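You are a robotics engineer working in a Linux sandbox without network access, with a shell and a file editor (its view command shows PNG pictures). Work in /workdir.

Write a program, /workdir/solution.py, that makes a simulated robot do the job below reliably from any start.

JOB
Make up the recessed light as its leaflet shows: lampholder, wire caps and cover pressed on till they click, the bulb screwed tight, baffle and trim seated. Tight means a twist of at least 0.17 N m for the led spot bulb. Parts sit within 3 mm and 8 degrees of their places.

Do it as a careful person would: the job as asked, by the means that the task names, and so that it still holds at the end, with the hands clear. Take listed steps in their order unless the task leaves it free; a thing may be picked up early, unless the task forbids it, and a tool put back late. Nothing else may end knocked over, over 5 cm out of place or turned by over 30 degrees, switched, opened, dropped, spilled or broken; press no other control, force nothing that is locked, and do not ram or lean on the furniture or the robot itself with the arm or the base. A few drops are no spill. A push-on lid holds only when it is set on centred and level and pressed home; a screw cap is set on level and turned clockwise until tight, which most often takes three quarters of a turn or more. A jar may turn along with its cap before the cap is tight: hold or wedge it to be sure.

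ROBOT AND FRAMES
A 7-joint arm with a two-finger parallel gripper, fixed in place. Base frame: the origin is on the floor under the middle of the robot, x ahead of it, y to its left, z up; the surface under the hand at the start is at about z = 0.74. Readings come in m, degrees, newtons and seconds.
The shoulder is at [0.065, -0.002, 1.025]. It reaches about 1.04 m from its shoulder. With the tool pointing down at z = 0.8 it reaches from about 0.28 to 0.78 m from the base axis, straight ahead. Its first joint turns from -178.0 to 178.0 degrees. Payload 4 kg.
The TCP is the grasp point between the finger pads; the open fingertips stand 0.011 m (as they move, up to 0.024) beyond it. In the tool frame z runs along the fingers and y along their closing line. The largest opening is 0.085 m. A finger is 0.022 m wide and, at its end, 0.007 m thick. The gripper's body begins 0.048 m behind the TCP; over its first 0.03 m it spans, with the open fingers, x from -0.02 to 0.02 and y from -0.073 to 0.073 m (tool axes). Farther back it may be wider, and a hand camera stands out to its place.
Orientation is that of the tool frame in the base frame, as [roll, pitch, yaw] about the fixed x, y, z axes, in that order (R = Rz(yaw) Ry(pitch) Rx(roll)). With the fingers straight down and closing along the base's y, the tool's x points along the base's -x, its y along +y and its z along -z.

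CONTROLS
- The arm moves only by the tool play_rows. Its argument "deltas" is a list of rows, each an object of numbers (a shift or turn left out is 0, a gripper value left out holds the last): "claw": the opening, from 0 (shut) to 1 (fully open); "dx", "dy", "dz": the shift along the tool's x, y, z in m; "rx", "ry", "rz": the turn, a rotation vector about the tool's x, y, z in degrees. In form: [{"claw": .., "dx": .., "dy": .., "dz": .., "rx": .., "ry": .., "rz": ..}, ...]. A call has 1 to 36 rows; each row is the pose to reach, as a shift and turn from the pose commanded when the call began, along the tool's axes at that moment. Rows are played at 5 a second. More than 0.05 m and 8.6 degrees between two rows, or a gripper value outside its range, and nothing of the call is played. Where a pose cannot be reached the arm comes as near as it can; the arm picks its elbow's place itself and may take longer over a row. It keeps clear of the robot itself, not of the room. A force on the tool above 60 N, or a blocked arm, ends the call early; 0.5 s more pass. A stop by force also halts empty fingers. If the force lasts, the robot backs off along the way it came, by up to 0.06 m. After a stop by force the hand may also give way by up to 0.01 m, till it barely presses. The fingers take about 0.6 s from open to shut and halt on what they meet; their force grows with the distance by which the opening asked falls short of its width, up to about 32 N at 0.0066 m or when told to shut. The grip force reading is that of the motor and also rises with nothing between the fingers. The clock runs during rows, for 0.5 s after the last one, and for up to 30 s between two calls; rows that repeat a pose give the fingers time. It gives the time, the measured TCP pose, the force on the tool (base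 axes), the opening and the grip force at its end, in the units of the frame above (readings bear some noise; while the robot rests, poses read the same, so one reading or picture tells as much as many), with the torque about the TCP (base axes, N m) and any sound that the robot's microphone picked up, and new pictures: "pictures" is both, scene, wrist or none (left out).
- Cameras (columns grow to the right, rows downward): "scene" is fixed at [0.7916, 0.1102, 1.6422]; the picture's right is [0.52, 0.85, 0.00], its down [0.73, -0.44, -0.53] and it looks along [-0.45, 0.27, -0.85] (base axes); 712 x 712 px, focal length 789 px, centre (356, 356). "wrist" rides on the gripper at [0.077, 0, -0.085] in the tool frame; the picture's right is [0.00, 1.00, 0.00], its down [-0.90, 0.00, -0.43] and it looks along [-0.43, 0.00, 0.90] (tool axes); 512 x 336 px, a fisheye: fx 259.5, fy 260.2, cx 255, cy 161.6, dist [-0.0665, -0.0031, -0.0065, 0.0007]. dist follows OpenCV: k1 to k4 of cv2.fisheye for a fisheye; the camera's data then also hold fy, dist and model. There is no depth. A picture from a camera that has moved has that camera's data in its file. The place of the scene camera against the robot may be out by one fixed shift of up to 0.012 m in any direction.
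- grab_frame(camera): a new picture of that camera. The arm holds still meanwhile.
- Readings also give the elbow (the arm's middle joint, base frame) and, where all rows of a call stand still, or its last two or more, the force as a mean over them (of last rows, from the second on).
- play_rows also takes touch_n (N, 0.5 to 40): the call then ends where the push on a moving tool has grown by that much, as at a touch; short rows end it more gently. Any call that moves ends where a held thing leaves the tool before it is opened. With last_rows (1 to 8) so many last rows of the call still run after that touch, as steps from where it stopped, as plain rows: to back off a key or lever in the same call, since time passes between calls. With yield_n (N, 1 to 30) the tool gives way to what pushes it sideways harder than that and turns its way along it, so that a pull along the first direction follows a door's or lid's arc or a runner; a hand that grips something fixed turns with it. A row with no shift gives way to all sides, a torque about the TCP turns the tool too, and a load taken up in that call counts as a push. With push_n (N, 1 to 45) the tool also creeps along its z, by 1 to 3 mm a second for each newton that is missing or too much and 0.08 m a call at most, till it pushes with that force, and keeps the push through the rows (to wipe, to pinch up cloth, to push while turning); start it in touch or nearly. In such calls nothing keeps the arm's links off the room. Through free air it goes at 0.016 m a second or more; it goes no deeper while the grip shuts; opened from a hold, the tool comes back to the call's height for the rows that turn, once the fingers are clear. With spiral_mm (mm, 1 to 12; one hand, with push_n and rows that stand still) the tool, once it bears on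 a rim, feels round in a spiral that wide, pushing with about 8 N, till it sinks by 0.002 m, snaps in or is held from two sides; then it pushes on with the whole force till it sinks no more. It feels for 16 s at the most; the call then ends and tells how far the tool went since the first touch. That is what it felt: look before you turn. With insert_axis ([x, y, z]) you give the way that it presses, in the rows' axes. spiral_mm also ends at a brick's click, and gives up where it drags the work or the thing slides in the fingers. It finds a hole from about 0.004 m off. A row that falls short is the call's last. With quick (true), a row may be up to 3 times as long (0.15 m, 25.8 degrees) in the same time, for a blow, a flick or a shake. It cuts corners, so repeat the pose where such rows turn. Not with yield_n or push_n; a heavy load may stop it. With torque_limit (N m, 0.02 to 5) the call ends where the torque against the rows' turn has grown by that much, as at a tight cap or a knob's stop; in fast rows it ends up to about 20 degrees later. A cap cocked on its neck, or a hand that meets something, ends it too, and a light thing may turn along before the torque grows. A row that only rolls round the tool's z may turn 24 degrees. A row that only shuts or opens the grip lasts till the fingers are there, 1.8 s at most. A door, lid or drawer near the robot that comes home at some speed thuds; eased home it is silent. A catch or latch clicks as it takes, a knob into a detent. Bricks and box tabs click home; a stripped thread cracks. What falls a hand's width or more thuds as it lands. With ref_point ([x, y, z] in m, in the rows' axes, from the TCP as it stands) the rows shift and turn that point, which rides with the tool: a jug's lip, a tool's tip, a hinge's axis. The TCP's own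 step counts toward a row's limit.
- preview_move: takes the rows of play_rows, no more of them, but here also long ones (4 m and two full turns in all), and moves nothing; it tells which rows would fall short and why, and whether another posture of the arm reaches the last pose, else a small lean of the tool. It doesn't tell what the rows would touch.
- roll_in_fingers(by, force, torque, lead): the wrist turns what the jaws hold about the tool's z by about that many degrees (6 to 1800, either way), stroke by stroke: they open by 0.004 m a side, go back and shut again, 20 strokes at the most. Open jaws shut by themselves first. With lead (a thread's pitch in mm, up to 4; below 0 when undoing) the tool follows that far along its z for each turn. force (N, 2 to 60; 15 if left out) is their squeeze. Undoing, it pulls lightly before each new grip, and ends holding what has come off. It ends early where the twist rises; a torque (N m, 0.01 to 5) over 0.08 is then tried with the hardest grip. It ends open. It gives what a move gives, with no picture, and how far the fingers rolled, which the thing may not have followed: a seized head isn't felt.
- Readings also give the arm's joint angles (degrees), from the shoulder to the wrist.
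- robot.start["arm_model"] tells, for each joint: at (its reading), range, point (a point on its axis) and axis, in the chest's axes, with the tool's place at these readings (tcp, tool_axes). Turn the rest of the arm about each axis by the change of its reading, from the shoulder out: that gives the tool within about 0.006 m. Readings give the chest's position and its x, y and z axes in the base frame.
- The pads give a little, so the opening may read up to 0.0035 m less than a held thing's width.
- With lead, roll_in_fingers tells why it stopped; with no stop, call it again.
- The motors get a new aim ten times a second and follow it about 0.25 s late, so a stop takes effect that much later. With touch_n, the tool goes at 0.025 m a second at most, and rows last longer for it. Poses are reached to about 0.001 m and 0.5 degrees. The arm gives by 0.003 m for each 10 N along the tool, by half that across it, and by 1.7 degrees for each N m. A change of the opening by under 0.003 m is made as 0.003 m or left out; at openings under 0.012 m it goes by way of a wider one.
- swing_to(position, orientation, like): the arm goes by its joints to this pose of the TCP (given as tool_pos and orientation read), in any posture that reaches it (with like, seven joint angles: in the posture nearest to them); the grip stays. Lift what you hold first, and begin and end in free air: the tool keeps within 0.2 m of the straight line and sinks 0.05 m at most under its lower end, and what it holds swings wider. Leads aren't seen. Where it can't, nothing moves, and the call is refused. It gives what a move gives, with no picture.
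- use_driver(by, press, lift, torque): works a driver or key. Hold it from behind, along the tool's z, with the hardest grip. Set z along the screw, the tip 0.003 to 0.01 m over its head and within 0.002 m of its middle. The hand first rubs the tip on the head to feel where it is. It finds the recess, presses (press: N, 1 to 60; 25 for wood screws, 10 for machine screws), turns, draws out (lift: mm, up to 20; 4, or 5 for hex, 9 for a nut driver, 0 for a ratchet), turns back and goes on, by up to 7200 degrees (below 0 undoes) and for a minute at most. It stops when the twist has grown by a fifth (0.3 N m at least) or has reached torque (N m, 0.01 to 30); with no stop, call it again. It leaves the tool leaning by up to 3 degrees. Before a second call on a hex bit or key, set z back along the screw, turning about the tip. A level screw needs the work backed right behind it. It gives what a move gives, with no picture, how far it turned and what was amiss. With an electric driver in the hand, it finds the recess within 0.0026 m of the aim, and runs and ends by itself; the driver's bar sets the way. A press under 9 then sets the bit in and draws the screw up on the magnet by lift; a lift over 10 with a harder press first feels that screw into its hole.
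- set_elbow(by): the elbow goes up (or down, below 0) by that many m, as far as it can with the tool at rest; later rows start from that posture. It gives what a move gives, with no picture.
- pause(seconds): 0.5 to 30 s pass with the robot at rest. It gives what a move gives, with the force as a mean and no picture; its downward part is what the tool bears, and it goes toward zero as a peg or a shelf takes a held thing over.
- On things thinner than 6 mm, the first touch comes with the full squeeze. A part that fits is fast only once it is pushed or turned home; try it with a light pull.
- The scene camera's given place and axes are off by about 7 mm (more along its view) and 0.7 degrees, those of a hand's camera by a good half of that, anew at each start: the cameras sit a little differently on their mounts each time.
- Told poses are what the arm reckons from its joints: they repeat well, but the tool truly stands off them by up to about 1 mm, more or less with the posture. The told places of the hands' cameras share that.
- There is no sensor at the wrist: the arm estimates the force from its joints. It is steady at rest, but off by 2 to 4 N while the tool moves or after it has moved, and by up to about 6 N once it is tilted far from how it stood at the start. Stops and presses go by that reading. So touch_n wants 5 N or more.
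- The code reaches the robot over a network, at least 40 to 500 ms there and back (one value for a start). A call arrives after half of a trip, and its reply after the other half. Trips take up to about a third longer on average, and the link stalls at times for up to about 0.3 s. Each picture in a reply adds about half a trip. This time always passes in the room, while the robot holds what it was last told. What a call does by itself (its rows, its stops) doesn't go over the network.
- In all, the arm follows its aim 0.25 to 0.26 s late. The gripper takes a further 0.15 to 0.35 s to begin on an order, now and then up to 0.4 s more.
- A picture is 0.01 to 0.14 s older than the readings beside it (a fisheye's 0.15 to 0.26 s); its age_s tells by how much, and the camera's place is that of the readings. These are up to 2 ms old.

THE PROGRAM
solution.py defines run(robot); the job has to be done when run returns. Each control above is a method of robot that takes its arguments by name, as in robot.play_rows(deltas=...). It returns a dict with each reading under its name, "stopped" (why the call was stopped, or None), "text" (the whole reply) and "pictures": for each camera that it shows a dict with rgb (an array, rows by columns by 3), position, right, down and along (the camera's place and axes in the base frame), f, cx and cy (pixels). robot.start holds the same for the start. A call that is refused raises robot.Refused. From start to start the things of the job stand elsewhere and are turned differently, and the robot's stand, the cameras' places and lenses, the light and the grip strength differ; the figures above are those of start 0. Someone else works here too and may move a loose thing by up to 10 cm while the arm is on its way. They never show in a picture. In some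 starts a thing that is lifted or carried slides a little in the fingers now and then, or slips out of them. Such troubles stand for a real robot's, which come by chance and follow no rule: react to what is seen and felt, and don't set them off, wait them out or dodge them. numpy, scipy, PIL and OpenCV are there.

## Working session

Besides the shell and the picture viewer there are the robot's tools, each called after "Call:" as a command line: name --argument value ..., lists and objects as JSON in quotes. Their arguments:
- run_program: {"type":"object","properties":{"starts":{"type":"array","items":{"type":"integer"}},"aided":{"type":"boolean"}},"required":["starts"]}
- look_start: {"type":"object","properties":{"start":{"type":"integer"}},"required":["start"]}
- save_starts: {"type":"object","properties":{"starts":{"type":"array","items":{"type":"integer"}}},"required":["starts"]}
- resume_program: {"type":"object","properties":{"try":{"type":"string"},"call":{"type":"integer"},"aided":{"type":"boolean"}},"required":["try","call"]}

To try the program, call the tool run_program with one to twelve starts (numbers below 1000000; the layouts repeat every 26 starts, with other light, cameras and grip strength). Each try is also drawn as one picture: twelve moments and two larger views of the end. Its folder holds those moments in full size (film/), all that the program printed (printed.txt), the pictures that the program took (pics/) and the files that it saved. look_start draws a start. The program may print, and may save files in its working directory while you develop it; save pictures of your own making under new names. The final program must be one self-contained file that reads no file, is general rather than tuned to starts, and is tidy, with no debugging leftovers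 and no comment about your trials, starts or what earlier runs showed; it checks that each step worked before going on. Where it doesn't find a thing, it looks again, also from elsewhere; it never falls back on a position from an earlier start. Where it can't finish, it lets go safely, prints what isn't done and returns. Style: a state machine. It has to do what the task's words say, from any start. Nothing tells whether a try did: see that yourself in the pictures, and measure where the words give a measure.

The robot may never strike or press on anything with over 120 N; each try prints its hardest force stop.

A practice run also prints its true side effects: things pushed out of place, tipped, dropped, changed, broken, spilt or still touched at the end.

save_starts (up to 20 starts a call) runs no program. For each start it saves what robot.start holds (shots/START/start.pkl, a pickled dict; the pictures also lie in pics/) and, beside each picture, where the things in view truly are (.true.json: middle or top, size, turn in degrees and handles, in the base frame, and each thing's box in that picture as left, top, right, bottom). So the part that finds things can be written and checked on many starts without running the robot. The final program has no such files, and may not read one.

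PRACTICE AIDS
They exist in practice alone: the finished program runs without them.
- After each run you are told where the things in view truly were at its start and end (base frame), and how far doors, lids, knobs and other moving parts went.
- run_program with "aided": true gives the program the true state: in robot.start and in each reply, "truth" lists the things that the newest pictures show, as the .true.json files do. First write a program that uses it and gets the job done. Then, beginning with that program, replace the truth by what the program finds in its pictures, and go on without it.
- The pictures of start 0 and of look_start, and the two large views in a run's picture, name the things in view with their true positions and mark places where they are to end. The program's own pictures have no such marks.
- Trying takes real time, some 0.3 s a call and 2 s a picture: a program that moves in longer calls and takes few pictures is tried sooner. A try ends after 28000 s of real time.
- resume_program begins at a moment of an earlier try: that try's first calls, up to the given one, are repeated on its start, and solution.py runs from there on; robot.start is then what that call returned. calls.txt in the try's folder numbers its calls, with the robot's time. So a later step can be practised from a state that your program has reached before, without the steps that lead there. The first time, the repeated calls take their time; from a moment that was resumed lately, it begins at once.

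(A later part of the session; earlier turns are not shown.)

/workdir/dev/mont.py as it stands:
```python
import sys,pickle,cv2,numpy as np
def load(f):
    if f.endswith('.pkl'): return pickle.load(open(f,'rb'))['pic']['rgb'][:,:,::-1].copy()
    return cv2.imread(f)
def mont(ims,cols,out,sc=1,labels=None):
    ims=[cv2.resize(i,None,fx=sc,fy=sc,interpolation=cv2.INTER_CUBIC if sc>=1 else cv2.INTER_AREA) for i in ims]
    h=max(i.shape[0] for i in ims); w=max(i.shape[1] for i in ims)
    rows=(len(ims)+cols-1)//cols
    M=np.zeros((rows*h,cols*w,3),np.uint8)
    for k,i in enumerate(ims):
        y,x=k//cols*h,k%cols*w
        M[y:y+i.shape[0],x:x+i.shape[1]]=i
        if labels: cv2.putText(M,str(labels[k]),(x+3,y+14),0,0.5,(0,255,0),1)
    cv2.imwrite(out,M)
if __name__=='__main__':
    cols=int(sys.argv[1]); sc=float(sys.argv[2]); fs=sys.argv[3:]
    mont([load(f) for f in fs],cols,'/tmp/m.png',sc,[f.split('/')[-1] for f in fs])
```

View /tmp/m.png

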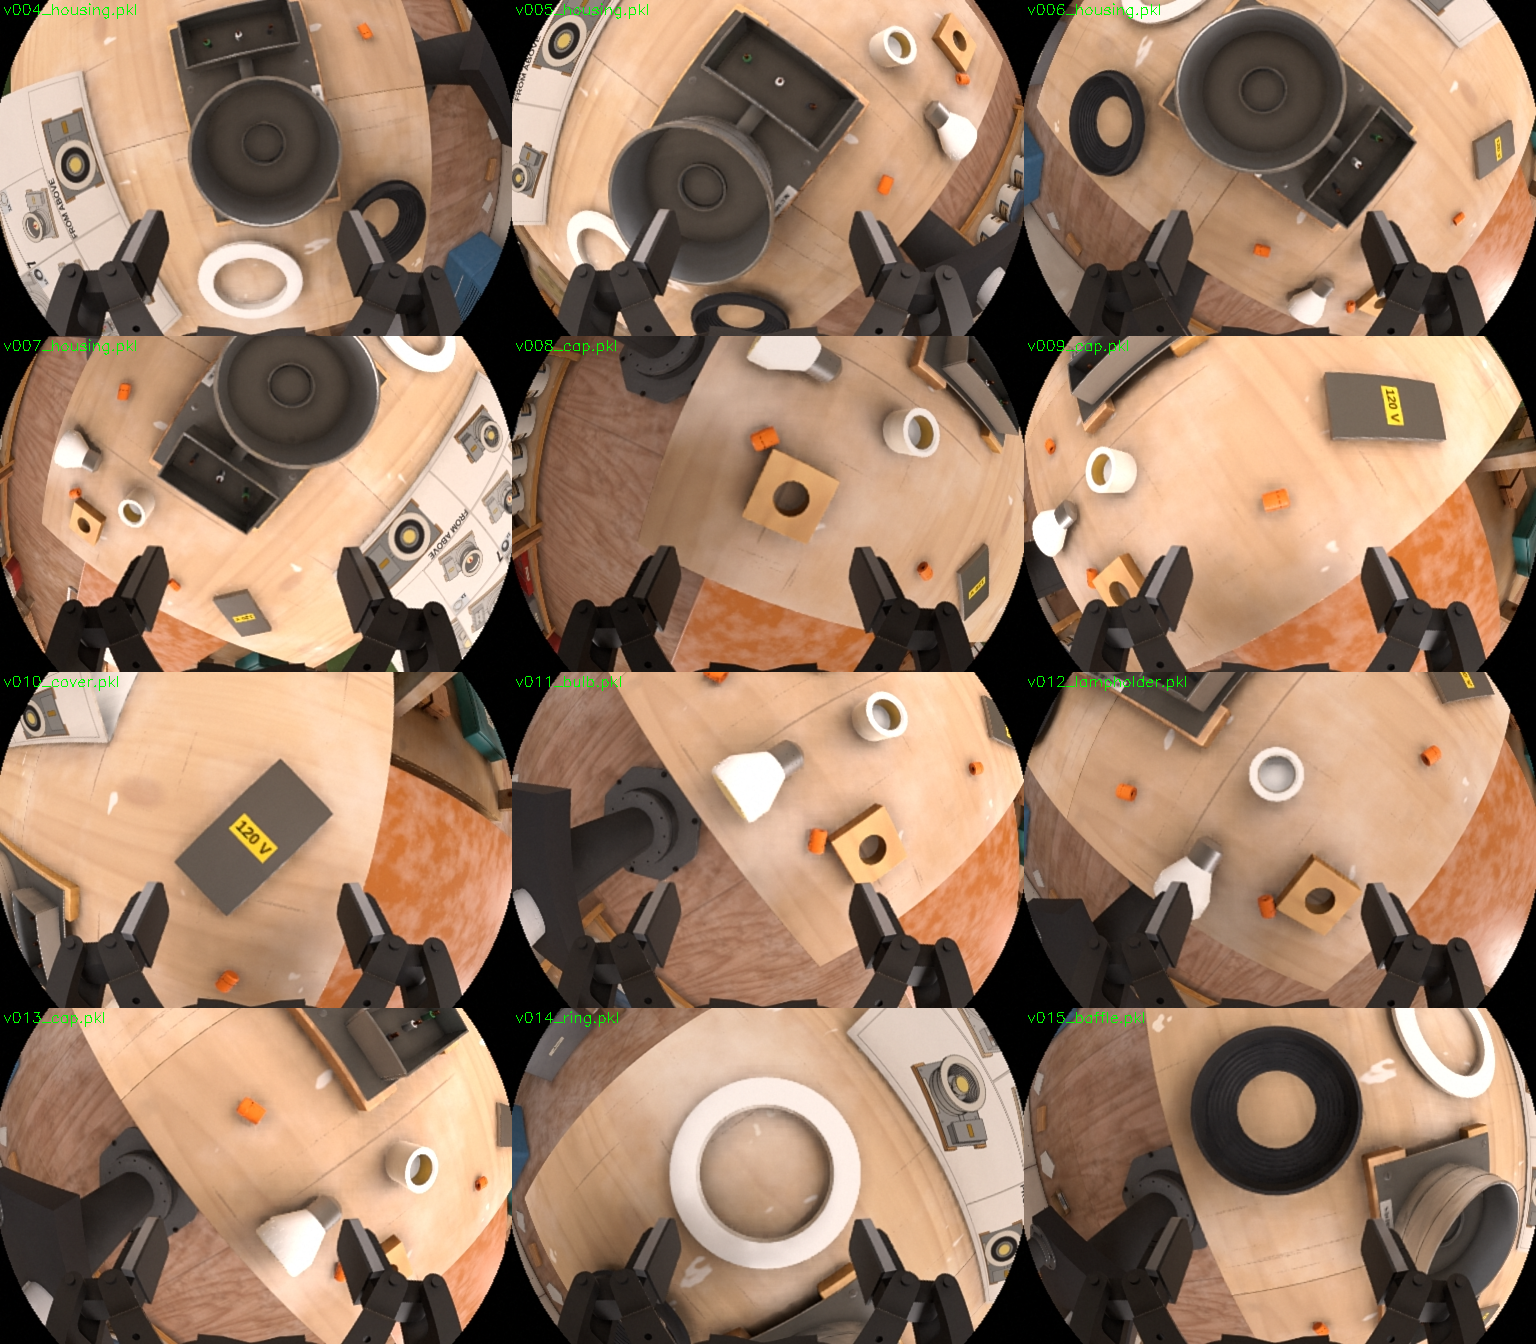

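Call:
run_program --starts '[1,2,4,5,7,8,9,10,11,12,13,14]' --aided true

```text
start 1: the program ran to its end; ended at 79 s after 34 calls; force stops 0; side effects: none; picture: runs/008_start1/film.png
truly, at the start (base frame, m): light baffle middle [0.187, 0.487, 0.758], turned -19.0 degrees; light trim ring middle [0.358, 0.634, 0.749], turned 44.0 degrees; porcelain lampholder middle [0.436, 0.187, 0.759], turned -154.0 degrees; led spot bulb middle [0.722, 0.179, 0.76], turned -114.0 degrees; push-on wire cap middle [0.566, 0.447, 0.747], turned 9.0 degrees; push-on wire cap middle [0.474, 0.108, 0.747], turned -159.0 degrees; push-on wire cap middle [0.548, 0.068, 0.747], turned 164.0 degrees; splice cover middle [0.63, 0.251, 0.745], turned -52.0 degrees
truly, at the end (base frame, m): light baffle middle [0.187, 0.487, 0.758], turned -19.0 degrees; light trim ring middle [0.358, 0.634, 0.749], turned 44.0 degrees; porcelain lampholder middle [0.436, 0.187, 0.759], turned -154.0 degrees; led spot bulb middle [0.722, 0.179, 0.76], turned -114.0 degrees; push-on wire cap middle [0.566, 0.447, 0.747], turned 9.0 degrees; push-on wire cap middle [0.474, 0.108, 0.747], turned -159.0 degrees; push-on wire cap middle [0.548, 0.068, 0.747], turned 164.0 degrees; splice cover middle [0.63, 0.251, 0.745], turned -52.0 degrees

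start 2: the program ran to its end; ended at 63 s after 34 calls; force stops 0; side effects: none; picture: runs/008_start2/film.png
truly, at the start (base frame, m): light baffle middle [0.149, 0.545, 0.758], turned 163.0 degrees; light trim ring middle [0.272, 0.752, 0.749], turned 129.0 degrees; porcelain lampholder middle [0.253, 0.456, 0.759], turned -54.0 degrees; led spot bulb middle [0.612, 0.337, 0.76], turned 72.0 degrees; push-on wire cap middle [0.31, 0.417, 0.747], turned -164.0 degrees; push-on wire cap middle [0.417, 0.21, 0.747], turned -22.0 degrees; push-on wire cap middle [0.543, 0.416, 0.747], turned 139.0 degrees; splice cover middle [0.456, 0.367, 0.745], turned 163.0 degrees
truly, at the end (base frame, m): light baffle middle [0.149, 0.545, 0.758], turned 163.0 degrees; light trim ring middle [0.272, 0.752, 0.749], turned 129.0 degrees; porcelain lampholder middle [0.253, 0.456, 0.759], turned -54.0 degrees; led spot bulb middle [0.612, 0.337, 0.76], turned 72.0 degrees; push-on wire cap middle [0.31, 0.417, 0.747], turned -164.0 degrees; push-on wire cap middle [0.417, 0.21, 0.747], turned -22.0 degrees; push-on wire cap middle [0.543, 0.416, 0.747], turned 139.0 degrees; splice cover middle [0.456, 0.367, 0.745], turned 163.0 degrees

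start 4: the program ran to its end; ended at 62 s after 37 calls; force stops 0; side effects: none; picture: runs/008_start4/film.png
truly, at the start (base frame, m): light baffle middle [0.261, 0.47, 0.758], turned -88.0 degrees; light trim ring middle [0.371, 0.648, 0.749], turned 45.0 degrees; porcelain lampholder middle [0.432, 0.294, 0.759], turned 165.0 degrees; led spot bulb middle [0.453, 0.198, 0.76], turned 80.0 degrees; push-on wire cap middle [0.661, 0.156, 0.747], turned -179.0 degrees; push-on wire cap middle [0.59, 0.05, 0.747], turned -23.0 degrees; push-on wire cap middle [0.398, 0.24, 0.747], turned -90.0 degrees; splice cover middle [0.709, 0.271, 0.745], turned 57.0 degrees
truly, at the end (base frame, m): light baffle middle [0.261, 0.47, 0.758], turned -88.0 degrees; light trim ring middle [0.371, 0.648, 0.749], turned 45.0 degrees; porcelain lampholder middle [0.432, 0.294, 0.759], turned 165.0 degrees; led spot bulb middle [0.453, 0.198, 0.76], turned 80.0 degrees; push-on wire cap middle [0.661, 0.156, 0.747], turned -179.0 degrees; push-on wire cap middle [0.59, 0.05, 0.747], turned -23.0 degrees; push-on wire cap middle [0.398, 0.24, 0.747], turned -90.0 degrees; splice cover middle [0.709, 0.271, 0.745], turned 57.0 degrees; recessed light leaflet middle [0.747, 0.551, 0.873], turned -54.0 degrees

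start 5: the program ran to its end; ended at 76 s after 37 calls; force stops 0; side effects: none; picture: runs/008_start5/film.png
truly, at the start (base frame, m): light baffle middle [0.184, 0.524, 0.758], turned 89.0 degrees; light trim ring middle [0.297, 0.7, 0.749], turned 142.0 degrees; porcelain lampholder middle [0.58, 0.477, 0.759], turned -11.0 degrees; led spot bulb middle [0.629, 0.089, 0.755], turned -42.0 degrees; push-on wire cap middle [0.481, 0.257, 0.747], turned -103.0 degrees; push-on wire cap middle [0.325, 0.335, 0.747], turned 145.0 degrees; push-on wire cap middle [0.423, 0.293, 0.747], turned -64.0 degrees; splice cover middle [0.778, 0.396, 0.745], turned 167.0 degrees
truly, at the end (base frame, m): light baffle middle [0.184, 0.524, 0.758], turned 89.0 degrees; light trim ring middle [0.297, 0.7, 0.749], turned 142.0 degrees; porcelain lampholder middle [0.58, 0.477, 0.759], turned -11.0 degrees; led spot bulb middle [0.629, 0.089, 0.755], turned -42.0 degrees; push-on wire cap middle [0.481, 0.257, 0.747], turned -103.0 degrees; push-on wire cap middle [0.325, 0.335, 0.747], turned 145.0 degrees; push-on wire cap middle [0.423, 0.293, 0.747], turned -64.0 degrees; splice cover middle [0.778, 0.396, 0.745], turned 167.0 degrees; recessed light leaflet middle [0.611, 0.675, 0.873], turned -46.0 degrees

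start 7: the program ran to its end; ended at 75 s after 39 calls; force stops 0; side effects: none; picture: runs/008_start7/film.png
truly, at the start (base frame, m): light baffle middle [0.504, 0.443, 0.758], turned 2.0 degrees; light trim ring middle [0.719, 0.403, 0.749], turned 108.0 degrees; porcelain lampholder middle [0.673, -0.023, 0.759], turned 25.0 degrees; led spot bulb middle [0.496, 0.218, 0.76], turned -21.0 degrees; push-on wire cap middle [0.714, 0.221, 0.747], turned 31.0 degrees; push-on wire cap middle [0.504, 0.075, 0.747], turned 65.0 degrees; push-on wire cap middle [0.442, -0.058, 0.747], turned 6.0 degrees; splice cover middle [0.554, -0.077, 0.745], turned -178.0 degrees
truly, at the end (base frame, m): light baffle middle [0.504, 0.443, 0.758], turned 2.0 degrees; light trim ring middle [0.719, 0.403, 0.749], turned 108.0 degrees; porcelain lampholder middle [0.673, -0.023, 0.759], turned 25.0 degrees; led spot bulb middle [0.496, 0.218, 0.76], turned -21.0 degrees; push-on wire cap middle [0.714, 0.221, 0.747], turned 31.0 degrees; push-on wire cap middle [0.504, 0.075, 0.747], turned 65.0 degrees; push-on wire cap middle [0.442, -0.058, 0.747], turned 6.0 degrees; splice cover middle [0.554, -0.077, 0.745], turned -178.0 degrees

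start 8: the program ran to its end; ended at 57 s after 34 calls; force stops 0; side effects: none; picture: runs/008_start8/film.png
truly, at the start (base frame, m): light baffle middle [0.079, 0.568, 0.758], turned -114.0 degrees; light trim ring middle [0.215, 0.732, 0.749], turned -59.0 degrees; porcelain lampholder middle [0.543, 0.211, 0.759], turned 155.0 degrees; led spot bulb middle [0.287, 0.383, 0.76], turned -72.0 degrees; push-on wire cap middle [0.527, 0.447, 0.747], turned -155.0 degrees; push-on wire cap middle [0.351, 0.265, 0.747], turned -160.0 degrees; push-on wire cap middle [0.409, 0.258, 0.747], turned 174.0 degrees; splice cover middle [0.488, 0.337, 0.745], turned -2.0 degrees
truly, at the end (base frame, m): light baffle middle [0.079, 0.568, 0.758], turned -114.0 degrees; light trim ring middle [0.215, 0.732, 0.749], turned -59.0 degrees; porcelain lampholder middle [0.543, 0.211, 0.759], turned 155.0 degrees; led spot bulb middle [0.287, 0.383, 0.76], turned -72.0 degrees; push-on wire cap middle [0.527, 0.447, 0.747], turned -155.0 degrees; push-on wire cap middle [0.351, 0.265, 0.747], turned -160.0 degrees; push-on wire cap middle [0.409, 0.258, 0.747], turned 174.0 degrees; splice cover middle [0.488, 0.337, 0.745], turned -2.0 degrees; recessed light leaflet middle [0.53, 0.762, 0.873], turned -49.0 degrees

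start 9: the program ran to its end; ended at 55 s after 34 calls; force stops 0; side effects: none; picture: runs/008_start9/film.png
truly, at the start (base frame, m): light baffle middle [0.081, 0.595, 0.758], turned 157.0 degrees; light trim ring middle [0.232, 0.762, 0.749], turned -43.0 degrees; porcelain lampholder middle [0.552, 0.228, 0.759], turned -16.0 degrees; led spot bulb middle [0.187, 0.513, 0.76], turned 121.0 degrees; push-on wire cap middle [0.266, 0.348, 0.747], turned -165.0 degrees; push-on wire cap middle [0.539, 0.461, 0.747], turned 28.0 degrees; push-on wire cap middle [0.465, 0.542, 0.747], turned -43.0 degrees; splice cover middle [0.425, 0.282, 0.745], turned 143.0 degrees
truly, at the end (base frame, m): light baffle middle [0.081, 0.595, 0.758], turned 157.0 degrees; light trim ring middle [0.232, 0.762, 0.749], turned -43.0 degrees; porcelain lampholder middle [0.552, 0.228, 0.759], turned -16.0 degrees; led spot bulb middle [0.187, 0.513, 0.76], turned 121.0 degrees; push-on wire cap middle [0.266, 0.348, 0.747], turned -165.0 degrees; push-on wire cap middle [0.539, 0.461, 0.747], turned 28.0 degrees; push-on wire cap middle [0.465, 0.542, 0.747], turned -43.0 degrees; splice cover middle [0.425, 0.282, 0.745], turned 143.0 degrees

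start 10: the program ran to its end; ended at 55 s after 34 calls; force stops 0; side effects: none; picture: runs/008_start10/film.png
truly, at the start (base frame, m): light baffle middle [0.265, 0.516, 0.758], turned -14.0 degrees; light trim ring middle [0.315, 0.726, 0.749], turned -134.0 degrees; porcelain lampholder middle [0.419, 0.331, 0.759], turned -101.0 degrees; led spot bulb middle [0.529, 0.288, 0.76], turned 84.0 degrees; push-on wire cap middle [0.563, 0.117, 0.747], turned -155.0 degrees; push-on wire cap middle [0.374, 0.415, 0.747], turned 75.0 degrees; push-on wire cap middle [0.578, 0.236, 0.747], turned 149.0 degrees; splice cover middle [0.629, 0.348, 0.745], turned 15.0 degrees
truly, at the end (base frame, m): light baffle middle [0.265, 0.516, 0.758], turned -14.0 degrees; light trim ring middle [0.315, 0.726, 0.749], turned -134.0 degrees; porcelain lampholder middle [0.419, 0.331, 0.759], turned -101.0 degrees; led spot bulb middle [0.529, 0.288, 0.76], turned 84.0 degrees; push-on wire cap middle [0.563, 0.117, 0.747], turned -155.0 degrees; push-on wire cap middle [0.374, 0.415, 0.747], turned 75.0 degrees; push-on wire cap middle [0.578, 0.236, 0.747], turned 149.0 degrees; splice cover middle [0.629, 0.348, 0.745], turned 15.0 degrees; recessed light leaflet middle [0.64, 0.741, 0.873], turned -44.0 degrees

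start 11: the program ran to its end; ended at 73 s after 38 calls; force stops 0; side effects: none; picture: runs/008_start11/film.png
truly, at the start (base frame, m): light baffle middle [0.188, 0.464, 0.758], turned 10.0 degrees; light trim ring middle [0.291, 0.681, 0.749], turned -41.0 degrees; porcelain lampholder middle [0.62, 0.36, 0.759], turned 60.0 degrees; led spot bulb middle [0.423, 0.191, 0.76], turned 128.0 degrees; push-on wire cap middle [0.566, 0.498, 0.747], turned 40.0 degrees; push-on wire cap middle [0.47, 0.612, 0.747], turned 111.0 degrees; push-on wire cap middle [0.423, 0.271, 0.747], turned -64.0 degrees; splice cover middle [0.734, 0.287, 0.745], turned -42.0 degrees
truly, at the end (base frame, m): light baffle middle [0.188, 0.464, 0.758], turned 10.0 degrees; light trim ring middle [0.291, 0.681, 0.749], turned -41.0 degrees; porcelain lampholder middle [0.62, 0.36, 0.759], turned 60.0 degrees; led spot bulb middle [0.423, 0.191, 0.76], turned 128.0 degrees; push-on wire cap middle [0.566, 0.498, 0.747], turned 40.0 degrees; push-on wire cap middle [0.47, 0.612, 0.747], turned 111.0 degrees; push-on wire cap middle [0.423, 0.271, 0.747], turned -64.0 degrees; splice cover middle [0.734, 0.287, 0.745], turned -42.0 degrees; recessed light leaflet middle [0.576, 0.705, 0.873], turned -47.0 degrees

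start 12: the program ran to its end; ended at 63 s after 34 calls; force stops 0; side effects: none; picture: runs/008_start12/film.png
truly, at the start (base frame, m): light baffle middle [0.176, 0.56, 0.758], turned 68.0 degrees; light trim ring middle [0.309, 0.705, 0.749], turned 46.0 degrees; porcelain lampholder middle [0.526, 0.071, 0.759], turned -79.0 degrees; led spot bulb middle [0.371, 0.358, 0.76], turned 129.0 degrees; push-on wire cap middle [0.563, 0.444, 0.747], turned 109.0 degrees; push-on wire cap middle [0.396, 0.281, 0.747], turned 33.0 degrees; push-on wire cap middle [0.679, 0.18, 0.747], turned 78.0 degrees; splice cover middle [0.747, 0.39, 0.745], turned 9.0 degrees
truly, at the end (base frame, m): light baffle middle [0.176, 0.56, 0.758], turned 68.0 degrees; light trim ring middle [0.309, 0.705, 0.749], turned 46.0 degrees; porcelain lampholder middle [0.526, 0.071, 0.759], turned -79.0 degrees; led spot bulb middle [0.371, 0.358, 0.76], turned 129.0 degrees; push-on wire cap middle [0.563, 0.444, 0.747], turned 109.0 degrees; push-on wire cap middle [0.396, 0.281, 0.747], turned 33.0 degrees; push-on wire cap middle [0.679, 0.18, 0.747], turned 78.0 degrees; splice cover middle [0.747, 0.39, 0.745], turned 9.0 degrees; recessed light leaflet middle [0.61, 0.684, 0.873], turned -43.0 degrees

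start 13: the program ran to its end; ended at 57 s after 36 calls; force stops 0; side effects: none; picture: runs/008_start13/film.png
truly, at the start (base frame, m): light baffle middle [0.072, 0.656, 0.758], turned -165.0 degrees; light trim ring middle [0.235, 0.804, 0.749], turned -162.0 degrees; porcelain lampholder middle [0.213, 0.589, 0.759], turned 153.0 degrees; led spot bulb middle [0.237, 0.469, 0.76], turned 14.0 degrees; push-on wire cap middle [0.43, 0.252, 0.747], turned -159.0 degrees; push-on wire cap middle [0.521, 0.471, 0.747], turned 29.0 degrees; push-on wire cap middle [0.331, 0.483, 0.747], turned 19.0 degrees; splice cover middle [0.458, 0.379, 0.745], turned -76.0 degrees
truly, at the end (base frame, m): light baffle middle [0.072, 0.656, 0.758], turned -165.0 degrees; light trim ring middle [0.235, 0.804, 0.749], turned -162.0 degrees; porcelain lampholder middle [0.213, 0.589, 0.759], turned 153.0 degrees; led spot bulb middle [0.237, 0.469, 0.76], turned 14.0 degrees; push-on wire cap middle [0.43, 0.252, 0.747], turned -159.0 degrees; push-on wire cap middle [0.521, 0.471, 0.747], turned 29.0 degrees; push-on wire cap middle [0.331, 0.483, 0.747], turned 19.0 degrees; splice cover middle [0.458, 0.379, 0.745], turned -76.0 degrees

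start 14: the program ran to its end; ended at 68 s after 37 calls; force stops 0; side effects: none; picture: runs/008_start14/film.png
truly, at the start (base frame, m): light baffle middle [0.071, 0.52, 0.758], turned -9.0 degrees; light trim ring middle [0.202, 0.666, 0.749], turned -131.0 degrees; porcelain lampholder middle [0.186, 0.446, 0.759], turned 57.0 degrees; led spot bulb middle [0.256, 0.332, 0.76], turned -112.0 degrees; push-on wire cap middle [0.601, 0.386, 0.747], turned -4.0 degrees; push-on wire cap middle [0.468, 0.473, 0.747], turned -168.0 degrees; push-on wire cap middle [0.449, 0.124, 0.747], turned -5.0 degrees; splice cover middle [0.452, 0.33, 0.745], turned -100.0 degrees
truly, at the end (base frame, m): light baffle middle [0.071, 0.52, 0.758], turned -9.0 degrees; light trim ring middle [0.202, 0.666, 0.749], turned -131.0 degrees; porcelain lampholder middle [0.186, 0.446, 0.759], turned 57.0 degrees; led spot bulb middle [0.256, 0.332, 0.76], turned -112.0 degrees; push-on wire cap middle [0.601, 0.386, 0.747], turned -4.0 degrees; push-on wire cap middle [0.468, 0.473, 0.747], turned -168.0 degrees; push-on wire cap middle [0.449, 0.124, 0.747], turned -5.0 degrees; splice cover middle [0.452, 0.33, 0.745], turned -100.0 degrees; recessed light leaflet middle [0.543, 0.655, 0.873], turned -40.0 degrees
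```

Call:
run_program --starts '[15,16,17,18,19,20,21,22,23,24,25]' --aided true

```text
start 15: the program ran to its end; ended at 68 s after 37 calls; force stops 0; side effects: none; picture: runs/009_start15/film.png
truly, at the start (base frame, m): light baffle middle [0.422, 0.153, 0.758], turned 59.0 degrees; light trim ring middle [0.625, 0.143, 0.749], turned -14.0 degrees; porcelain lampholder middle [0.467, -0.288, 0.759], turned -174.0 degrees; led spot bulb middle [0.43, -0.114, 0.76], turned -101.0 degrees; push-on wire cap middle [0.67, -0.054, 0.747], turned 42.0 degrees; push-on wire cap middle [0.445, -0.48, 0.747], turned -103.0 degrees; push-on wire cap middle [0.587, -0.428, 0.747], turned -137.0 degrees; splice cover middle [0.57, -0.329, 0.745], turned 169.0 degrees
truly, at the end (base frame, m): light baffle middle [0.422, 0.153, 0.758], turned 59.0 degrees; light trim ring middle [0.625, 0.143, 0.749], turned -14.0 degrees; porcelain lampholder middle [0.467, -0.288, 0.759], turned -174.0 degrees; led spot bulb middle [0.43, -0.114, 0.76], turned -101.0 degrees; push-on wire cap middle [0.67, -0.054, 0.747], turned 42.0 degrees; push-on wire cap middle [0.445, -0.48, 0.747], turned -103.0 degrees; push-on wire cap middle [0.587, -0.428, 0.747], turned -137.0 degrees; splice cover middle [0.57, -0.329, 0.745], turned 169.0 degrees; recessed light leaflet middle [0.867, -0.04, 0.873], turned -91.0 degrees

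start 16: the program ran to its end; ended at 69 s after 35 calls; force stops 0; side effects: none; picture: runs/009_start16/film.png
truly, at the start (base frame, m): light baffle middle [0.251, 0.439, 0.758], turned -95.0 degrees; light trim ring middle [0.348, 0.613, 0.749], turned -44.0 degrees; porcelain lampholder middle [0.341, 0.264, 0.759], turned -75.0 degrees; led spot bulb middle [0.495, 0.231, 0.76], turned -162.0 degrees; push-on wire cap middle [0.563, 0.074, 0.747], turned 53.0 degrees; push-on wire cap middle [0.485, 0.103, 0.747], turned 22.0 degrees; push-on wire cap middle [0.637, 0.434, 0.747], turned -157.0 degrees; splice cover middle [0.757, 0.241, 0.745], turned 159.0 degrees
truly, at the end (base frame, m): light baffle middle [0.251, 0.439, 0.758], turned -95.0 degrees; light trim ring middle [0.348, 0.613, 0.749], turned -44.0 degrees; porcelain lampholder middle [0.341, 0.264, 0.759], turned -75.0 degrees; led spot bulb middle [0.495, 0.231, 0.76], turned -162.0 degrees; push-on wire cap middle [0.563, 0.074, 0.747], turned 53.0 degrees; push-on wire cap middle [0.485, 0.103, 0.747], turned 22.0 degrees; push-on wire cap middle [0.637, 0.434, 0.747], turned -157.0 degrees; splice cover middle [0.757, 0.241, 0.745], turned 159.0 degrees

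start 17: the program ran to its end; ended at 59 s after 34 calls; force stops 0; side effects: none; picture: runs/009_start17/film.png
truly, at the start (base frame, m): light baffle middle [0.14, 0.523, 0.758], turned -68.0 degrees; light trim ring middle [0.265, 0.661, 0.749], turned 142.0 degrees; porcelain lampholder middle [0.544, 0.464, 0.759], turned 39.0 degrees; led spot bulb middle [0.26, 0.35, 0.76], turned -126.0 degrees; push-on wire cap middle [0.342, 0.277, 0.747], turned -153.0 degrees; push-on wire cap middle [0.591, 0.357, 0.747], turned -109.0 degrees; push-on wire cap middle [0.366, 0.245, 0.747], turned -149.0 degrees; splice cover middle [0.614, 0.258, 0.745], turned -127.0 degrees
truly, at the end (base frame, m): light baffle middle [0.14, 0.523, 0.758], turned -68.0 degrees; light trim ring middle [0.265, 0.661, 0.749], turned 142.0 degrees; porcelain lampholder middle [0.544, 0.464, 0.759], turned 39.0 degrees; led spot bulb middle [0.26, 0.35, 0.76], turned -126.0 degrees; push-on wire cap middle [0.342, 0.277, 0.747], turned -153.0 degrees; push-on wire cap middle [0.591, 0.357, 0.747], turned -109.0 degrees; push-on wire cap middle [0.366, 0.245, 0.747], turned -149.0 degrees; splice cover middle [0.614, 0.258, 0.745], turned -127.0 degrees; recessed light leaflet middle [0.623, 0.605, 0.873], turned -42.0 degrees

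start 18: the program ran to its end; ended at 61 s after 34 calls; force stops 0; side effects: none; picture: runs/009_start18/film.png
truly, at the start (base frame, m): light baffle middle [0.154, 0.557, 0.758], turned -46.0 degrees; light trim ring middle [0.27, 0.773, 0.749], turned 41.0 degrees; porcelain lampholder middle [0.589, 0.356, 0.759], turned 177.0 degrees; led spot bulb middle [0.507, 0.123, 0.76], turned -15.0 degrees; push-on wire cap middle [0.32, 0.369, 0.747], turned 49.0 degrees; push-on wire cap middle [0.69, 0.316, 0.747], turned 98.0 degrees; push-on wire cap middle [0.582, 0.211, 0.747], turned -127.0 degrees; splice cover middle [0.501, 0.285, 0.745], turned -30.0 degrees
truly, at the end (base frame, m): light baffle middle [0.154, 0.557, 0.758], turned -46.0 degrees; light trim ring middle [0.27, 0.773, 0.749], turned 41.0 degrees; porcelain lampholder middle [0.589, 0.356, 0.759], turned 177.0 degrees; led spot bulb middle [0.507, 0.123, 0.76], turned -15.0 degrees; push-on wire cap middle [0.32, 0.369, 0.747], turned 49.0 degrees; push-on wire cap middle [0.69, 0.316, 0.747], turned 98.0 degrees; push-on wire cap middle [0.582, 0.211, 0.747], turned -127.0 degrees; splice cover middle [0.501, 0.285, 0.745], turned -30.0 degrees; recessed light leaflet middle [0.573, 0.637, 0.873], turned -44.0 degrees

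start 19: the program ran to its end; ended at 73 s after 36 calls; force stops 0; side effects: none; picture: runs/009_start19/film.png
truly, at the start (base frame, m): light baffle middle [0.304, 0.304, 0.758], turned -56.0 degrees; light trim ring middle [0.388, 0.469, 0.749], turned -51.0 degrees; porcelain lampholder middle [0.536, 0.415, 0.759], turned 124.0 degrees; led spot bulb middle [0.692, 0.28, 0.76], turned 32.0 degrees; push-on wire cap middle [0.78, 0.165, 0.747], turned 18.0 degrees; push-on wire cap middle [0.577, 0.088, 0.747], turned 7.0 degrees; push-on wire cap middle [0.546, 0.046, 0.747], turned -11.0 degrees; splice cover middle [0.466, 0.134, 0.745], turned -109.0 degrees; recessed light leaflet middle [0.731, 0.483, 0.873], turned -37.0 degrees
truly, at the end (base frame, m): light baffle middle [0.304, 0.304, 0.758], turned -56.0 degrees; light trim ring middle [0.388, 0.469, 0.749], turned -51.0 degrees; porcelain lampholder middle [0.536, 0.415, 0.759], turned 124.0 degrees; led spot bulb middle [0.692, 0.28, 0.76], turned 32.0 degrees; push-on wire cap middle [0.78, 0.165, 0.747], turned 18.0 degrees; push-on wire cap middle [0.577, 0.088, 0.747], turned 7.0 degrees; push-on wire cap middle [0.546, 0.046, 0.747], turned -11.0 degrees; splice cover middle [0.466, 0.134, 0.745], turned -109.0 degrees; recessed light leaflet middle [0.731, 0.483, 0.873], turned -37.0 degrees

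start 20: the program crashed; ended at 2 s after 3 calls; force stops 0; side effects: none; picture: runs/009_start20/film.png
truly, at the start (base frame, m): light baffle middle [0.005, 0.617, 0.758], turned -53.0 degrees; light trim ring middle [0.154, 0.73, 0.749], turned 125.0 degrees; porcelain lampholder middle [0.448, 0.43, 0.759], turned -119.0 degrees; led spot bulb middle [0.488, 0.283, 0.76], turned -14.0 degrees; push-on wire cap middle [0.465, 0.197, 0.747], turned -179.0 degrees; push-on wire cap middle [0.138, 0.481, 0.747], turned -1.0 degrees; push-on wire cap middle [0.163, 0.444, 0.747], turned 174.0 degrees; splice cover middle [0.311, 0.328, 0.745], turned -91.0 degrees
truly, at the end (base frame, m): light baffle middle [0.005, 0.617, 0.758], turned -53.0 degrees; light trim ring middle [0.154, 0.73, 0.749], turned 125.0 degrees; porcelain lampholder middle [0.448, 0.43, 0.759], turned -119.0 degrees; led spot bulb middle [0.488, 0.283, 0.76], turned -14.0 degrees; push-on wire cap middle [0.465, 0.197, 0.747], turned -179.0 degrees; push-on wire cap middle [0.138, 0.481, 0.747], turned -1.0 degrees; push-on wire cap middle [0.163, 0.444, 0.747], turned 174.0 degrees; splice cover middle [0.311, 0.328, 0.745], turned -91.0 degrees
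Traceback (most recent call last):
  File "solution.py", line 868, in run
    a.go(Pose(at_height(a.pose.p,max(a.pose.p[2],1.09)),a.pose.R))
    ~~~~^^^^^^^^^^^^^^^^^^^^^^^^^^^^^^^^^^^^^^^^^^^^^^^^^^^^^^^^^^
  File "solution.py", line 740, in go
    raise Fault("a pose was out of reach")
<run_path>.Fault: a pose was out of reach

start 21: the program ran to its end; ended at 60 s after 34 calls; force stops 0; side effects: none; picture: runs/009_start21/film.png
truly, at the start (base frame, m): light baffle middle [0.063, 0.689, 0.758], turned 133.0 degrees; light trim ring middle [0.244, 0.795, 0.749], turned -51.0 degrees; porcelain lampholder middle [0.442, 0.407, 0.759], turned -99.0 degrees; led spot bulb middle [0.557, 0.374, 0.76], turned -41.0 degrees; push-on wire cap middle [0.537, 0.488, 0.747], turned 0.0 degrees; push-on wire cap middle [0.377, 0.368, 0.747], turned -18.0 degrees; push-on wire cap middle [0.532, 0.315, 0.747], turned -27.0 degrees; splice cover middle [0.665, 0.507, 0.745], turned 84.0 degrees
truly, at the end (base frame, m): light baffle middle [0.063, 0.689, 0.758], turned 133.0 degrees; light trim ring middle [0.244, 0.795, 0.749], turned -51.0 degrees; porcelain lampholder middle [0.442, 0.407, 0.759], turned -99.0 degrees; led spot bulb middle [0.557, 0.374, 0.76], turned -41.0 degrees; push-on wire cap middle [0.537, 0.488, 0.747], turned 0.0 degrees; push-on wire cap middle [0.377, 0.368, 0.747], turned -18.0 degrees; push-on wire cap middle [0.532, 0.315, 0.747], turned -27.0 degrees; splice cover middle [0.665, 0.507, 0.745], turned 84.0 degrees; recessed light leaflet middle [0.479, 0.86, 0.873], turned -41.0 degrees

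start 22: the program ran to its end; ended at 59 s after 37 calls; force stops 0; side effects: none; picture: runs/009_start22/film.png
truly, at the start (base frame, m): light baffle middle [0.228, 0.447, 0.758], turned 148.0 degrees; light trim ring middle [0.338, 0.634, 0.749], turned 22.0 degrees; porcelain lampholder middle [0.506, 0.259, 0.759], turned 145.0 degrees; led spot bulb middle [0.434, 0.2, 0.76], turned 7.0 degrees; push-on wire cap middle [0.588, 0.323, 0.747], turned -106.0 degrees; push-on wire cap middle [0.617, 0.23, 0.747], turned 130.0 degrees; push-on wire cap middle [0.63, 0.155, 0.747], turned 59.0 degrees; splice cover middle [0.681, 0.379, 0.745], turned -117.0 degrees
truly, at the end (base frame, m): light baffle middle [0.228, 0.447, 0.758], turned 148.0 degrees; light trim ring middle [0.338, 0.634, 0.749], turned 22.0 degrees; porcelain lampholder middle [0.506, 0.259, 0.759], turned 145.0 degrees; led spot bulb middle [0.434, 0.2, 0.76], turned 7.0 degrees; push-on wire cap middle [0.588, 0.323, 0.747], turned -106.0 degrees; push-on wire cap middle [0.617, 0.23, 0.747], turned 130.0 degrees; push-on wire cap middle [0.63, 0.155, 0.747], turned 59.0 degrees; splice cover middle [0.681, 0.379, 0.745], turned -117.0 degrees; recessed light leaflet middle [0.701, 0.621, 0.873], turned -44.0 degrees

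start 23: the program ran to its end; ended at 60 s after 33 calls; force stops 0; side effects: none; picture: runs/009_start23/film.png
truly, at the start (base frame, m): light baffle middle [0.394, 0.471, 0.758], turned 178.0 degrees; light trim ring middle [0.557, 0.435, 0.749], turned 87.0 degrees; porcelain lampholder middle [0.618, 0.121, 0.759], turned 24.0 degrees; led spot bulb middle [0.59, -0.12, 0.76], turned -160.0 degrees; push-on wire cap middle [0.45, -0.075, 0.747], turned 102.0 degrees; push-on wire cap middle [0.402, 0.028, 0.747], turned 107.0 degrees; splice cover middle [0.573, -0.022, 0.745], turned -84.0 degrees; recessed light leaflet middle [0.773, 0.18, 0.873], turned -93.0 degrees
truly, at the end (base frame, m): light baffle middle [0.394, 0.471, 0.758], turned 178.0 degrees; light trim ring middle [0.557, 0.435, 0.749], turned 87.0 degrees; porcelain lampholder middle [0.618, 0.121, 0.759], turned 24.0 degrees; led spot bulb middle [0.59, -0.12, 0.76], turned -160.0 degrees; push-on wire cap middle [0.45, -0.075, 0.747], turned 102.0 degrees; push-on wire cap middle [0.402, 0.028, 0.747], turned 107.0 degrees; splice cover middle [0.573, -0.022, 0.745], turned -84.0 degrees; recessed light leaflet middle [0.773, 0.18, 0.873], turned -93.0 degrees

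start 24: the program ran to its end; ended at 73 s after 37 calls; force stops 0; side effects: none; picture: runs/009_start24/film.png
truly, at the start (base frame, m): light baffle middle [0.356, 0.224, 0.758], turned 113.0 degrees; light trim ring middle [0.436, 0.417, 0.749], turned -139.0 degrees; porcelain lampholder middle [0.671, 0.104, 0.759], turned 111.0 degrees; led spot bulb middle [0.788, -0.04, 0.76], turned 120.0 degrees; push-on wire cap middle [0.654, 0.296, 0.747], turned -126.0 degrees; push-on wire cap middle [0.683, 0.039, 0.747], turned 47.0 degrees; push-on wire cap middle [0.66, -0.127, 0.747], turned 121.0 degrees; splice cover middle [0.821, 0.149, 0.745], turned 17.0 degrees
truly, at the end (base frame, m): light baffle middle [0.356, 0.224, 0.758], turned 113.0 degrees; light trim ring middle [0.436, 0.417, 0.749], turned -139.0 degrees; porcelain lampholder middle [0.671, 0.104, 0.759], turned 111.0 degrees; led spot bulb middle [0.788, -0.04, 0.76], turned 120.0 degrees; push-on wire cap middle [0.654, 0.296, 0.747], turned -126.0 degrees; push-on wire cap middle [0.683, 0.039, 0.747], turned 47.0 degrees; push-on wire cap middle [0.66, -0.127, 0.747], turned 121.0 degrees; splice cover middle [0.821, 0.149, 0.745], turned 17.0 degrees; recessed light leaflet middle [0.812, 0.443, 0.873], turned -48.0 degrees

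start 25: the program ran to its end; ended at 65 s after 35 calls; force stops 0; side effects: none; picture: runs/009_start25/film.png
truly, at the start (base frame, m): light baffle middle [0.163, 0.469, 0.758], turned -61.0 degrees; light trim ring middle [0.312, 0.622, 0.749], turned -126.0 degrees; porcelain lampholder middle [0.334, 0.244, 0.759], turned 165.0 degrees; led spot bulb middle [0.284, 0.362, 0.763], turned -41.0 degrees; push-on wire cap middle [0.343, 0.317, 0.747], turned -74.0 degrees; push-on wire cap middle [0.594, 0.416, 0.747], turned 1.0 degrees; push-on wire cap middle [0.462, 0.261, 0.747], turned 136.0 degrees; splice cover middle [0.609, 0.247, 0.745], turned -24.0 degrees
truly, at the end (base frame, m): light baffle middle [0.163, 0.469, 0.758], turned -61.0 degrees; light trim ring middle [0.312, 0.622, 0.749], turned -126.0 degrees; porcelain lampholder middle [0.334, 0.244, 0.759], turned 165.0 degrees; led spot bulb middle [0.284, 0.362, 0.763], turned -41.0 degrees; push-on wire cap middle [0.343, 0.317, 0.747], turned -74.0 degrees; push-on wire cap middle [0.594, 0.416, 0.747], turned 1.0 degrees; push-on wire cap middle [0.462, 0.261, 0.747], turned 136.0 degrees; splice cover middle [0.609, 0.247, 0.745], turned -24.0 degrees
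```

```bash
cd /workdir; cat runs/009_start20/log.txt | cut -c1-700; grep '## H' runs/00[789]_start*/log.txt | sed 's/runs\///;s/\/log.txt//'; cat runs/00[789]_start*/printed.txt | grep -v '^ ' | head; python3 -c "
import pickle
s=pickle.load(open('shots/20/start.pkl','rb'))
print(s['text'][:600]); print(s['arm_model']['range'])"
```

```text
t: 0.0 | p: [-0.0276, 0.3755, 1.0538] | o: [-180.0, 0.0, -180.0] | force: [0.0, 0.0, 0.0] | torque: [0.0, 0.0, 0.0] | width: 0.0852 | force: 0.1 | q: [87.4, 12.0, -19.3, 92.3, 4.0, 76.3, 72.7]
t: 0.8 | p: [-0.0277, 0.3754, 1.0538] | o: [-180.0, 0.0, -180.0] | force: [0.0, 0.0, -0.1] | torque: [0.01, 0.01, -0.01] | width: 0.0852 | force: 0.0 | q: [87.4, 12.0, -19.3, 92.3, 4.0, 76.4, 72.7] | out of reach, approached as far as the arm can: row 1 (row 1: the arm would meet the robot's body; short by 0.018 m and 0.0 degrees)
t: 1.6 | p: [-0.0277, 0.3755, 1.0538] | o: [-180.0, 0.0, -180.0] | force: [0.0, 0.2, -0.1] | torque: [-0.03, 0.0, -0.01] | width: 0.0852 | force: 0.1 | q: [87.4, 12.0, -19.3, 92.3, 4.1, 76.4, 72.7] | out of reach, approached as far as the arm can: row 1 (row 1: the arm would meet the robot's body; short by 0.018 m and 0.0 degrees)
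t: 2.4 | p: [-0.0277, 0.3754, 1.0538] | o: [-180.0, 0.0, -180.0] | force: [0.2, 0.1, 0.0] | torque: [-0.02, 0.02, -0.01] | width: 0.0852 | force: 0.0 | q: [87.4, 12.0, -19.3, 92.3, 4.0, 76.4, 72.7] | out of reach, approached as far as the arm can: row 1 (row 1: the arm would meet the robot's body; short by 0.018 m and 0.0 degrees)
007_start0:## H [0.3599 0.5205 0.74  ] -0.0786 0.9494 [0.1211 0.0404 0.0126 0.0019 0.0052 0.0084]
007_start3:## H [0.41   0.5368 0.74  ] -45.0177 0.9370 [-0.1374  0.2242 -0.1217  0.0007 -0.0018 -0.0021]
007_start6:## H [0.4702 0.3902 0.74  ] -90.0059 0.9218 [ 0.5049 -0.1412 -0.2674  0.0022 -0.0034  0.01  ]
008_start1:## H [0.4463 0.4312 0.74  ] -45.0653 0.8969 [-0.0251 -0.0407 -0.1612 -0.0015  0.002  -0.0069]
008_start10:## H [0.4451 0.5023 0.74  ] -45.0615 0.8811 [-0.1352  0.1869  0.0055  0.003   0.0006 -0.0012]
008_start11:## H [0.4104 0.4664 0.74  ] -44.8984 0.8978 [-0.5724  0.2724  0.0852  0.0019  0.0042  0.0047]
008_start12:## H [0.4108 0.4672 0.74  ] -44.9386 0.7759 [-0.3683  0.0198  0.2403  0.0015 -0.0004  0.0012]
008_start13:## H [0.3391 0.608  0.74  ] -44.8992 0.9028 [-0.4386  0.6122  0.1453 -0.0021  0.0006 -0.002 ]
008_start14:## H [0.3039 0.5012 0.74  ] -45.0953 0.8817 [ 0.0069 -0.2998 -0.0766  0.0028 -0.0012 -0.0097]
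008_start2:## H [0.3398 0.5373 0.74  ] -45.1040 0.9069 [-0.1825 -0.3165  0.3228 -0.0043 -0.0017  0.0002]
008_start4:## H [0.4457 0.4314 0.74  ] -44.9231 0.9033 [-0.6044 -0.0107 -0.2883 -0.0006  0.0003 -0.0057]
008_start5:## H [0.4107 0.4666 0.74  ] -45.0055 0.9312 [-0.1406  0.219  -0.3157 -0.0035 -0.0023 -0.0068]
008_start7:## H [0.6194 0.1901 0.74  ] -89.8802 0.8886 [-0.171   0.0807 -0.1666 -0.0006 -0.0015 -0.0173]
008_start8:## H [0.3393 0.5377 0.74  ] -45.0586 0.8921 [-0.0642  0.2283 -0.1323  0.0004  0.0033 -0.0075]
008_start9:## H [0.3398 0.5366 0.74  ] -44.6972 0.7641 [-1.0668  0.3985 -0.0868  0.0013  0.0052 -0.0007]
009_start15:## H [ 0.5693 -0.1098  0.74  ] -89.9280 0.8329 [-0.188  -0.1219  0.2638 -0.0006  0.0002 -0.0137]
009_start16:## H [0.4458 0.4318 0.74  ] -44.9240 0.9453 [ 0.1985  0.0139  0.1728 -0.0034 -0.001  -0.0009]
009_start17:## H [0.3741 0.4308 0.74  ] -44.9745 0.7971 [ 0.1623  0.1627  0.0985 -0.001  -0.0003 -0.0095]
009_start18:## H [0.3747 0.5018 0.74  ] -44.9025 0.9274 [-0.4253 -0.2067 -0.1036  0.0018  0.0057 -0.0047]
009_start19:## H [0.4818 0.3246 0.74  ] -45.0261 0.9360 [-0.2654 -0.1313 -0.0486  0.0026 -0.0007  0.0127]
009_start21:## H [0.3406 0.6069 0.74  ] -45.1122 0.9288 [-0.1519  0.0928  0.3312  0.0019  0.0006 -0.    ]
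009_start22:## H [0.4106 0.4664 0.74  ] -45.0861 0.7832 [-0.6233  0.1576 -0.0583 -0.0053  0.0026  0.0082]
009_start23:## H [0.5193 0.2393 0.74  ] -90.2615 0.8820 [ 0.2465  0.1788 -0.3042 -0.0015  0.0035 -0.0023]
009_start24:## H [0.5522 0.2541 0.74  ] -45.1243 0.7471 [-0.3914  0.3808 -0.2059 -0.0012 -0.0001 -0.0074]
009_start25:## H [0.3756 0.4316 0.74  ] -45.0744 0.9265 [ 0.1564 -0.0836 -0.2481  0.004  -0.0014 -0.0115]
Traceback (most recent call last):
<run_path>.Fault: a pose was out of reach
t: 0.0
tool_pos: [-0.0276, 0.3755, 1.0538]
orientation: [-180.0, 0.0, -180.0]
force: [0.0, 0.0, 0.0]
torque: [0.0, 0.0, 0.0]
grip_width: 0.0852
grip_force: 0.1
joint angles: [87.4, 12.0, -19.3, 92.3, 4.0, 76.3, 72.7]
elbow: [0.0701, 0.085, 1.4369]
chest position: [-0.0, 0.0, 1.025]
chest axes: [[1.0, -0.0002, 0.0], [0.0002, 1.0, 0.0], [0.0, 0.0, 1.0]]
[[-175.0, 175.0], [-126.0, 126.0], [-175.0, 175.0], [2.0, 145.0], [-175.0, 175.0], [-117.0, 117.0], [-175.0, 175.0]]
```

```bash
cd /workdir; python3 dev/mont.py 2 0.8 shots/20/pics/000_scene.png shots/20/pics/000_wrist.png shots/14/pics/000_scene.png shots/6/pics/000_scene.png; ls runs/009_start20/film; python3 -c "
import pickle
for i in range(26):
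  s=pickle.load(open(f'shots/{i}/start.pkl','rb')); print(i,s['tool_pos'],s['joint angles'])"
```

```text
00_0s.png
01_0s.png
02_0s.png
03_0s.png
04_0s.png
05_0s.png
06_2s.png
07_2s.png
08_2s.png
09_2s.png
10_2s.png
11_2s.png
0 [0.2263, 0.3768, 1.0163] [64.6, 15.9, -1.8, 93.4, 0.5, 70.7, 113.4]
1 [0.4548, 0.0692, 1.0697] [-26.1, 18.6, -49.6, 86.6, 14.3, 81.3, 155.8]
2 [0.4587, 0.2919, 1.0509] [30.3, 26.2, -9.6, 72.0, 4.2, 82.0, 140.4]
3 [0.4356, 0.1328, 1.0676] [-22.2, 21.5, -59.5, 87.1, 18.6, 82.1, 141.9]
4 [0.2697, 0.3724, 1.035] [60.3, 17.1, -0.3, 88.0, 0.1, 74.8, 119.5]
5 [0.4418, 0.3164, 1.0502] [36.1, 26.2, -5.7, 71.8, 2.6, 82.1, 138.4]
6 [0.4591, 0.0266, 1.0358] [-39.9, 25.1, -64.0, 91.4, 22.9, 78.0, 153.3]
7 [0.4202, 0.1868, 1.1151] [4.2, 15.0, -31.3, 78.6, 7.7, 88.5, 145.2]
8 [0.356, 0.2905, 1.0497] [39.8, 15.2, -5.8, 88.1, 1.5, 76.7, 134.2]
9 [0.1206, 0.3564, 1.0802] [79.5, 7.1, -0.8, 92.6, 0.1, 80.3, 99.7]
10 [0.2419, 0.3911, 1.0453] [65.0, 17.3, 0.2, 85.9, -0.1, 76.8, 115.2]
11 [0.3826, 0.2592, 1.1252] [37.1, 13.7, -2.1, 76.1, 0.5, 90.2, 140.9]
12 [0.4633, -0.0069, 1.1044] [-48.6, 32.5, -83.9, 80.2, 32.5, 94.9, 149.0]
13 [0.2406, 0.3916, 1.0711] [64.4, 16.7, -0.9, 82.0, 0.2, 81.4, 114.7]
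14 [0.0085, 0.459, 1.0205] [95.9, 22.3, -0.7, 83.2, 0.3, 74.6, 83.4]
15 [0.204, -0.3706, 1.0707] [-68.8, 12.2, 0.1, 88.1, 0.0, 79.8, -111.0]
16 [0.0617, 0.3715, 1.1098] [89.5, 7.9, -0.1, 86.2, 0.0, 85.9, 90.4]
17 [0.3632, 0.2818, 1.0308] [36.8, 15.9, -7.8, 90.8, 2.2, 73.4, 135.0]
18 [0.4516, 0.0884, 1.105] [-32.1, 24.4, -69.2, 80.5, 22.7, 90.3, 144.8]
19 [0.493, 0.1562, 1.0283] [-10.8, 29.6, -50.0, 81.4, 22.6, 79.4, 140.4]
20 [-0.0276, 0.3755, 1.0538] [87.4, 12.0, -19.3, 92.3, 4.0, 76.3, 72.7]
21 [0.098, 0.3634, 1.1127] [82.6, 7.2, -1.5, 86.5, 0.2, 86.4, 95.8]
22 [0.2794, 0.3649, 1.0942] [58.8, 15.5, 0.1, 79.3, -0.1, 85.2, 121.2]
23 [0.4482, 0.3067, 1.0397] [34.9, 26.3, -5.3, 73.6, 2.4, 80.2, 139.9]
24 [0.2718, 0.321, 1.0174] [55.9, 12.4, -0.6, 98.0, 0.1, 69.7, 123.3]
25 [0.5066, 0.0983, 1.0535] [-23.8, 33.1, -63.8, 78.2, 29.5, 86.2, 142.0]
```

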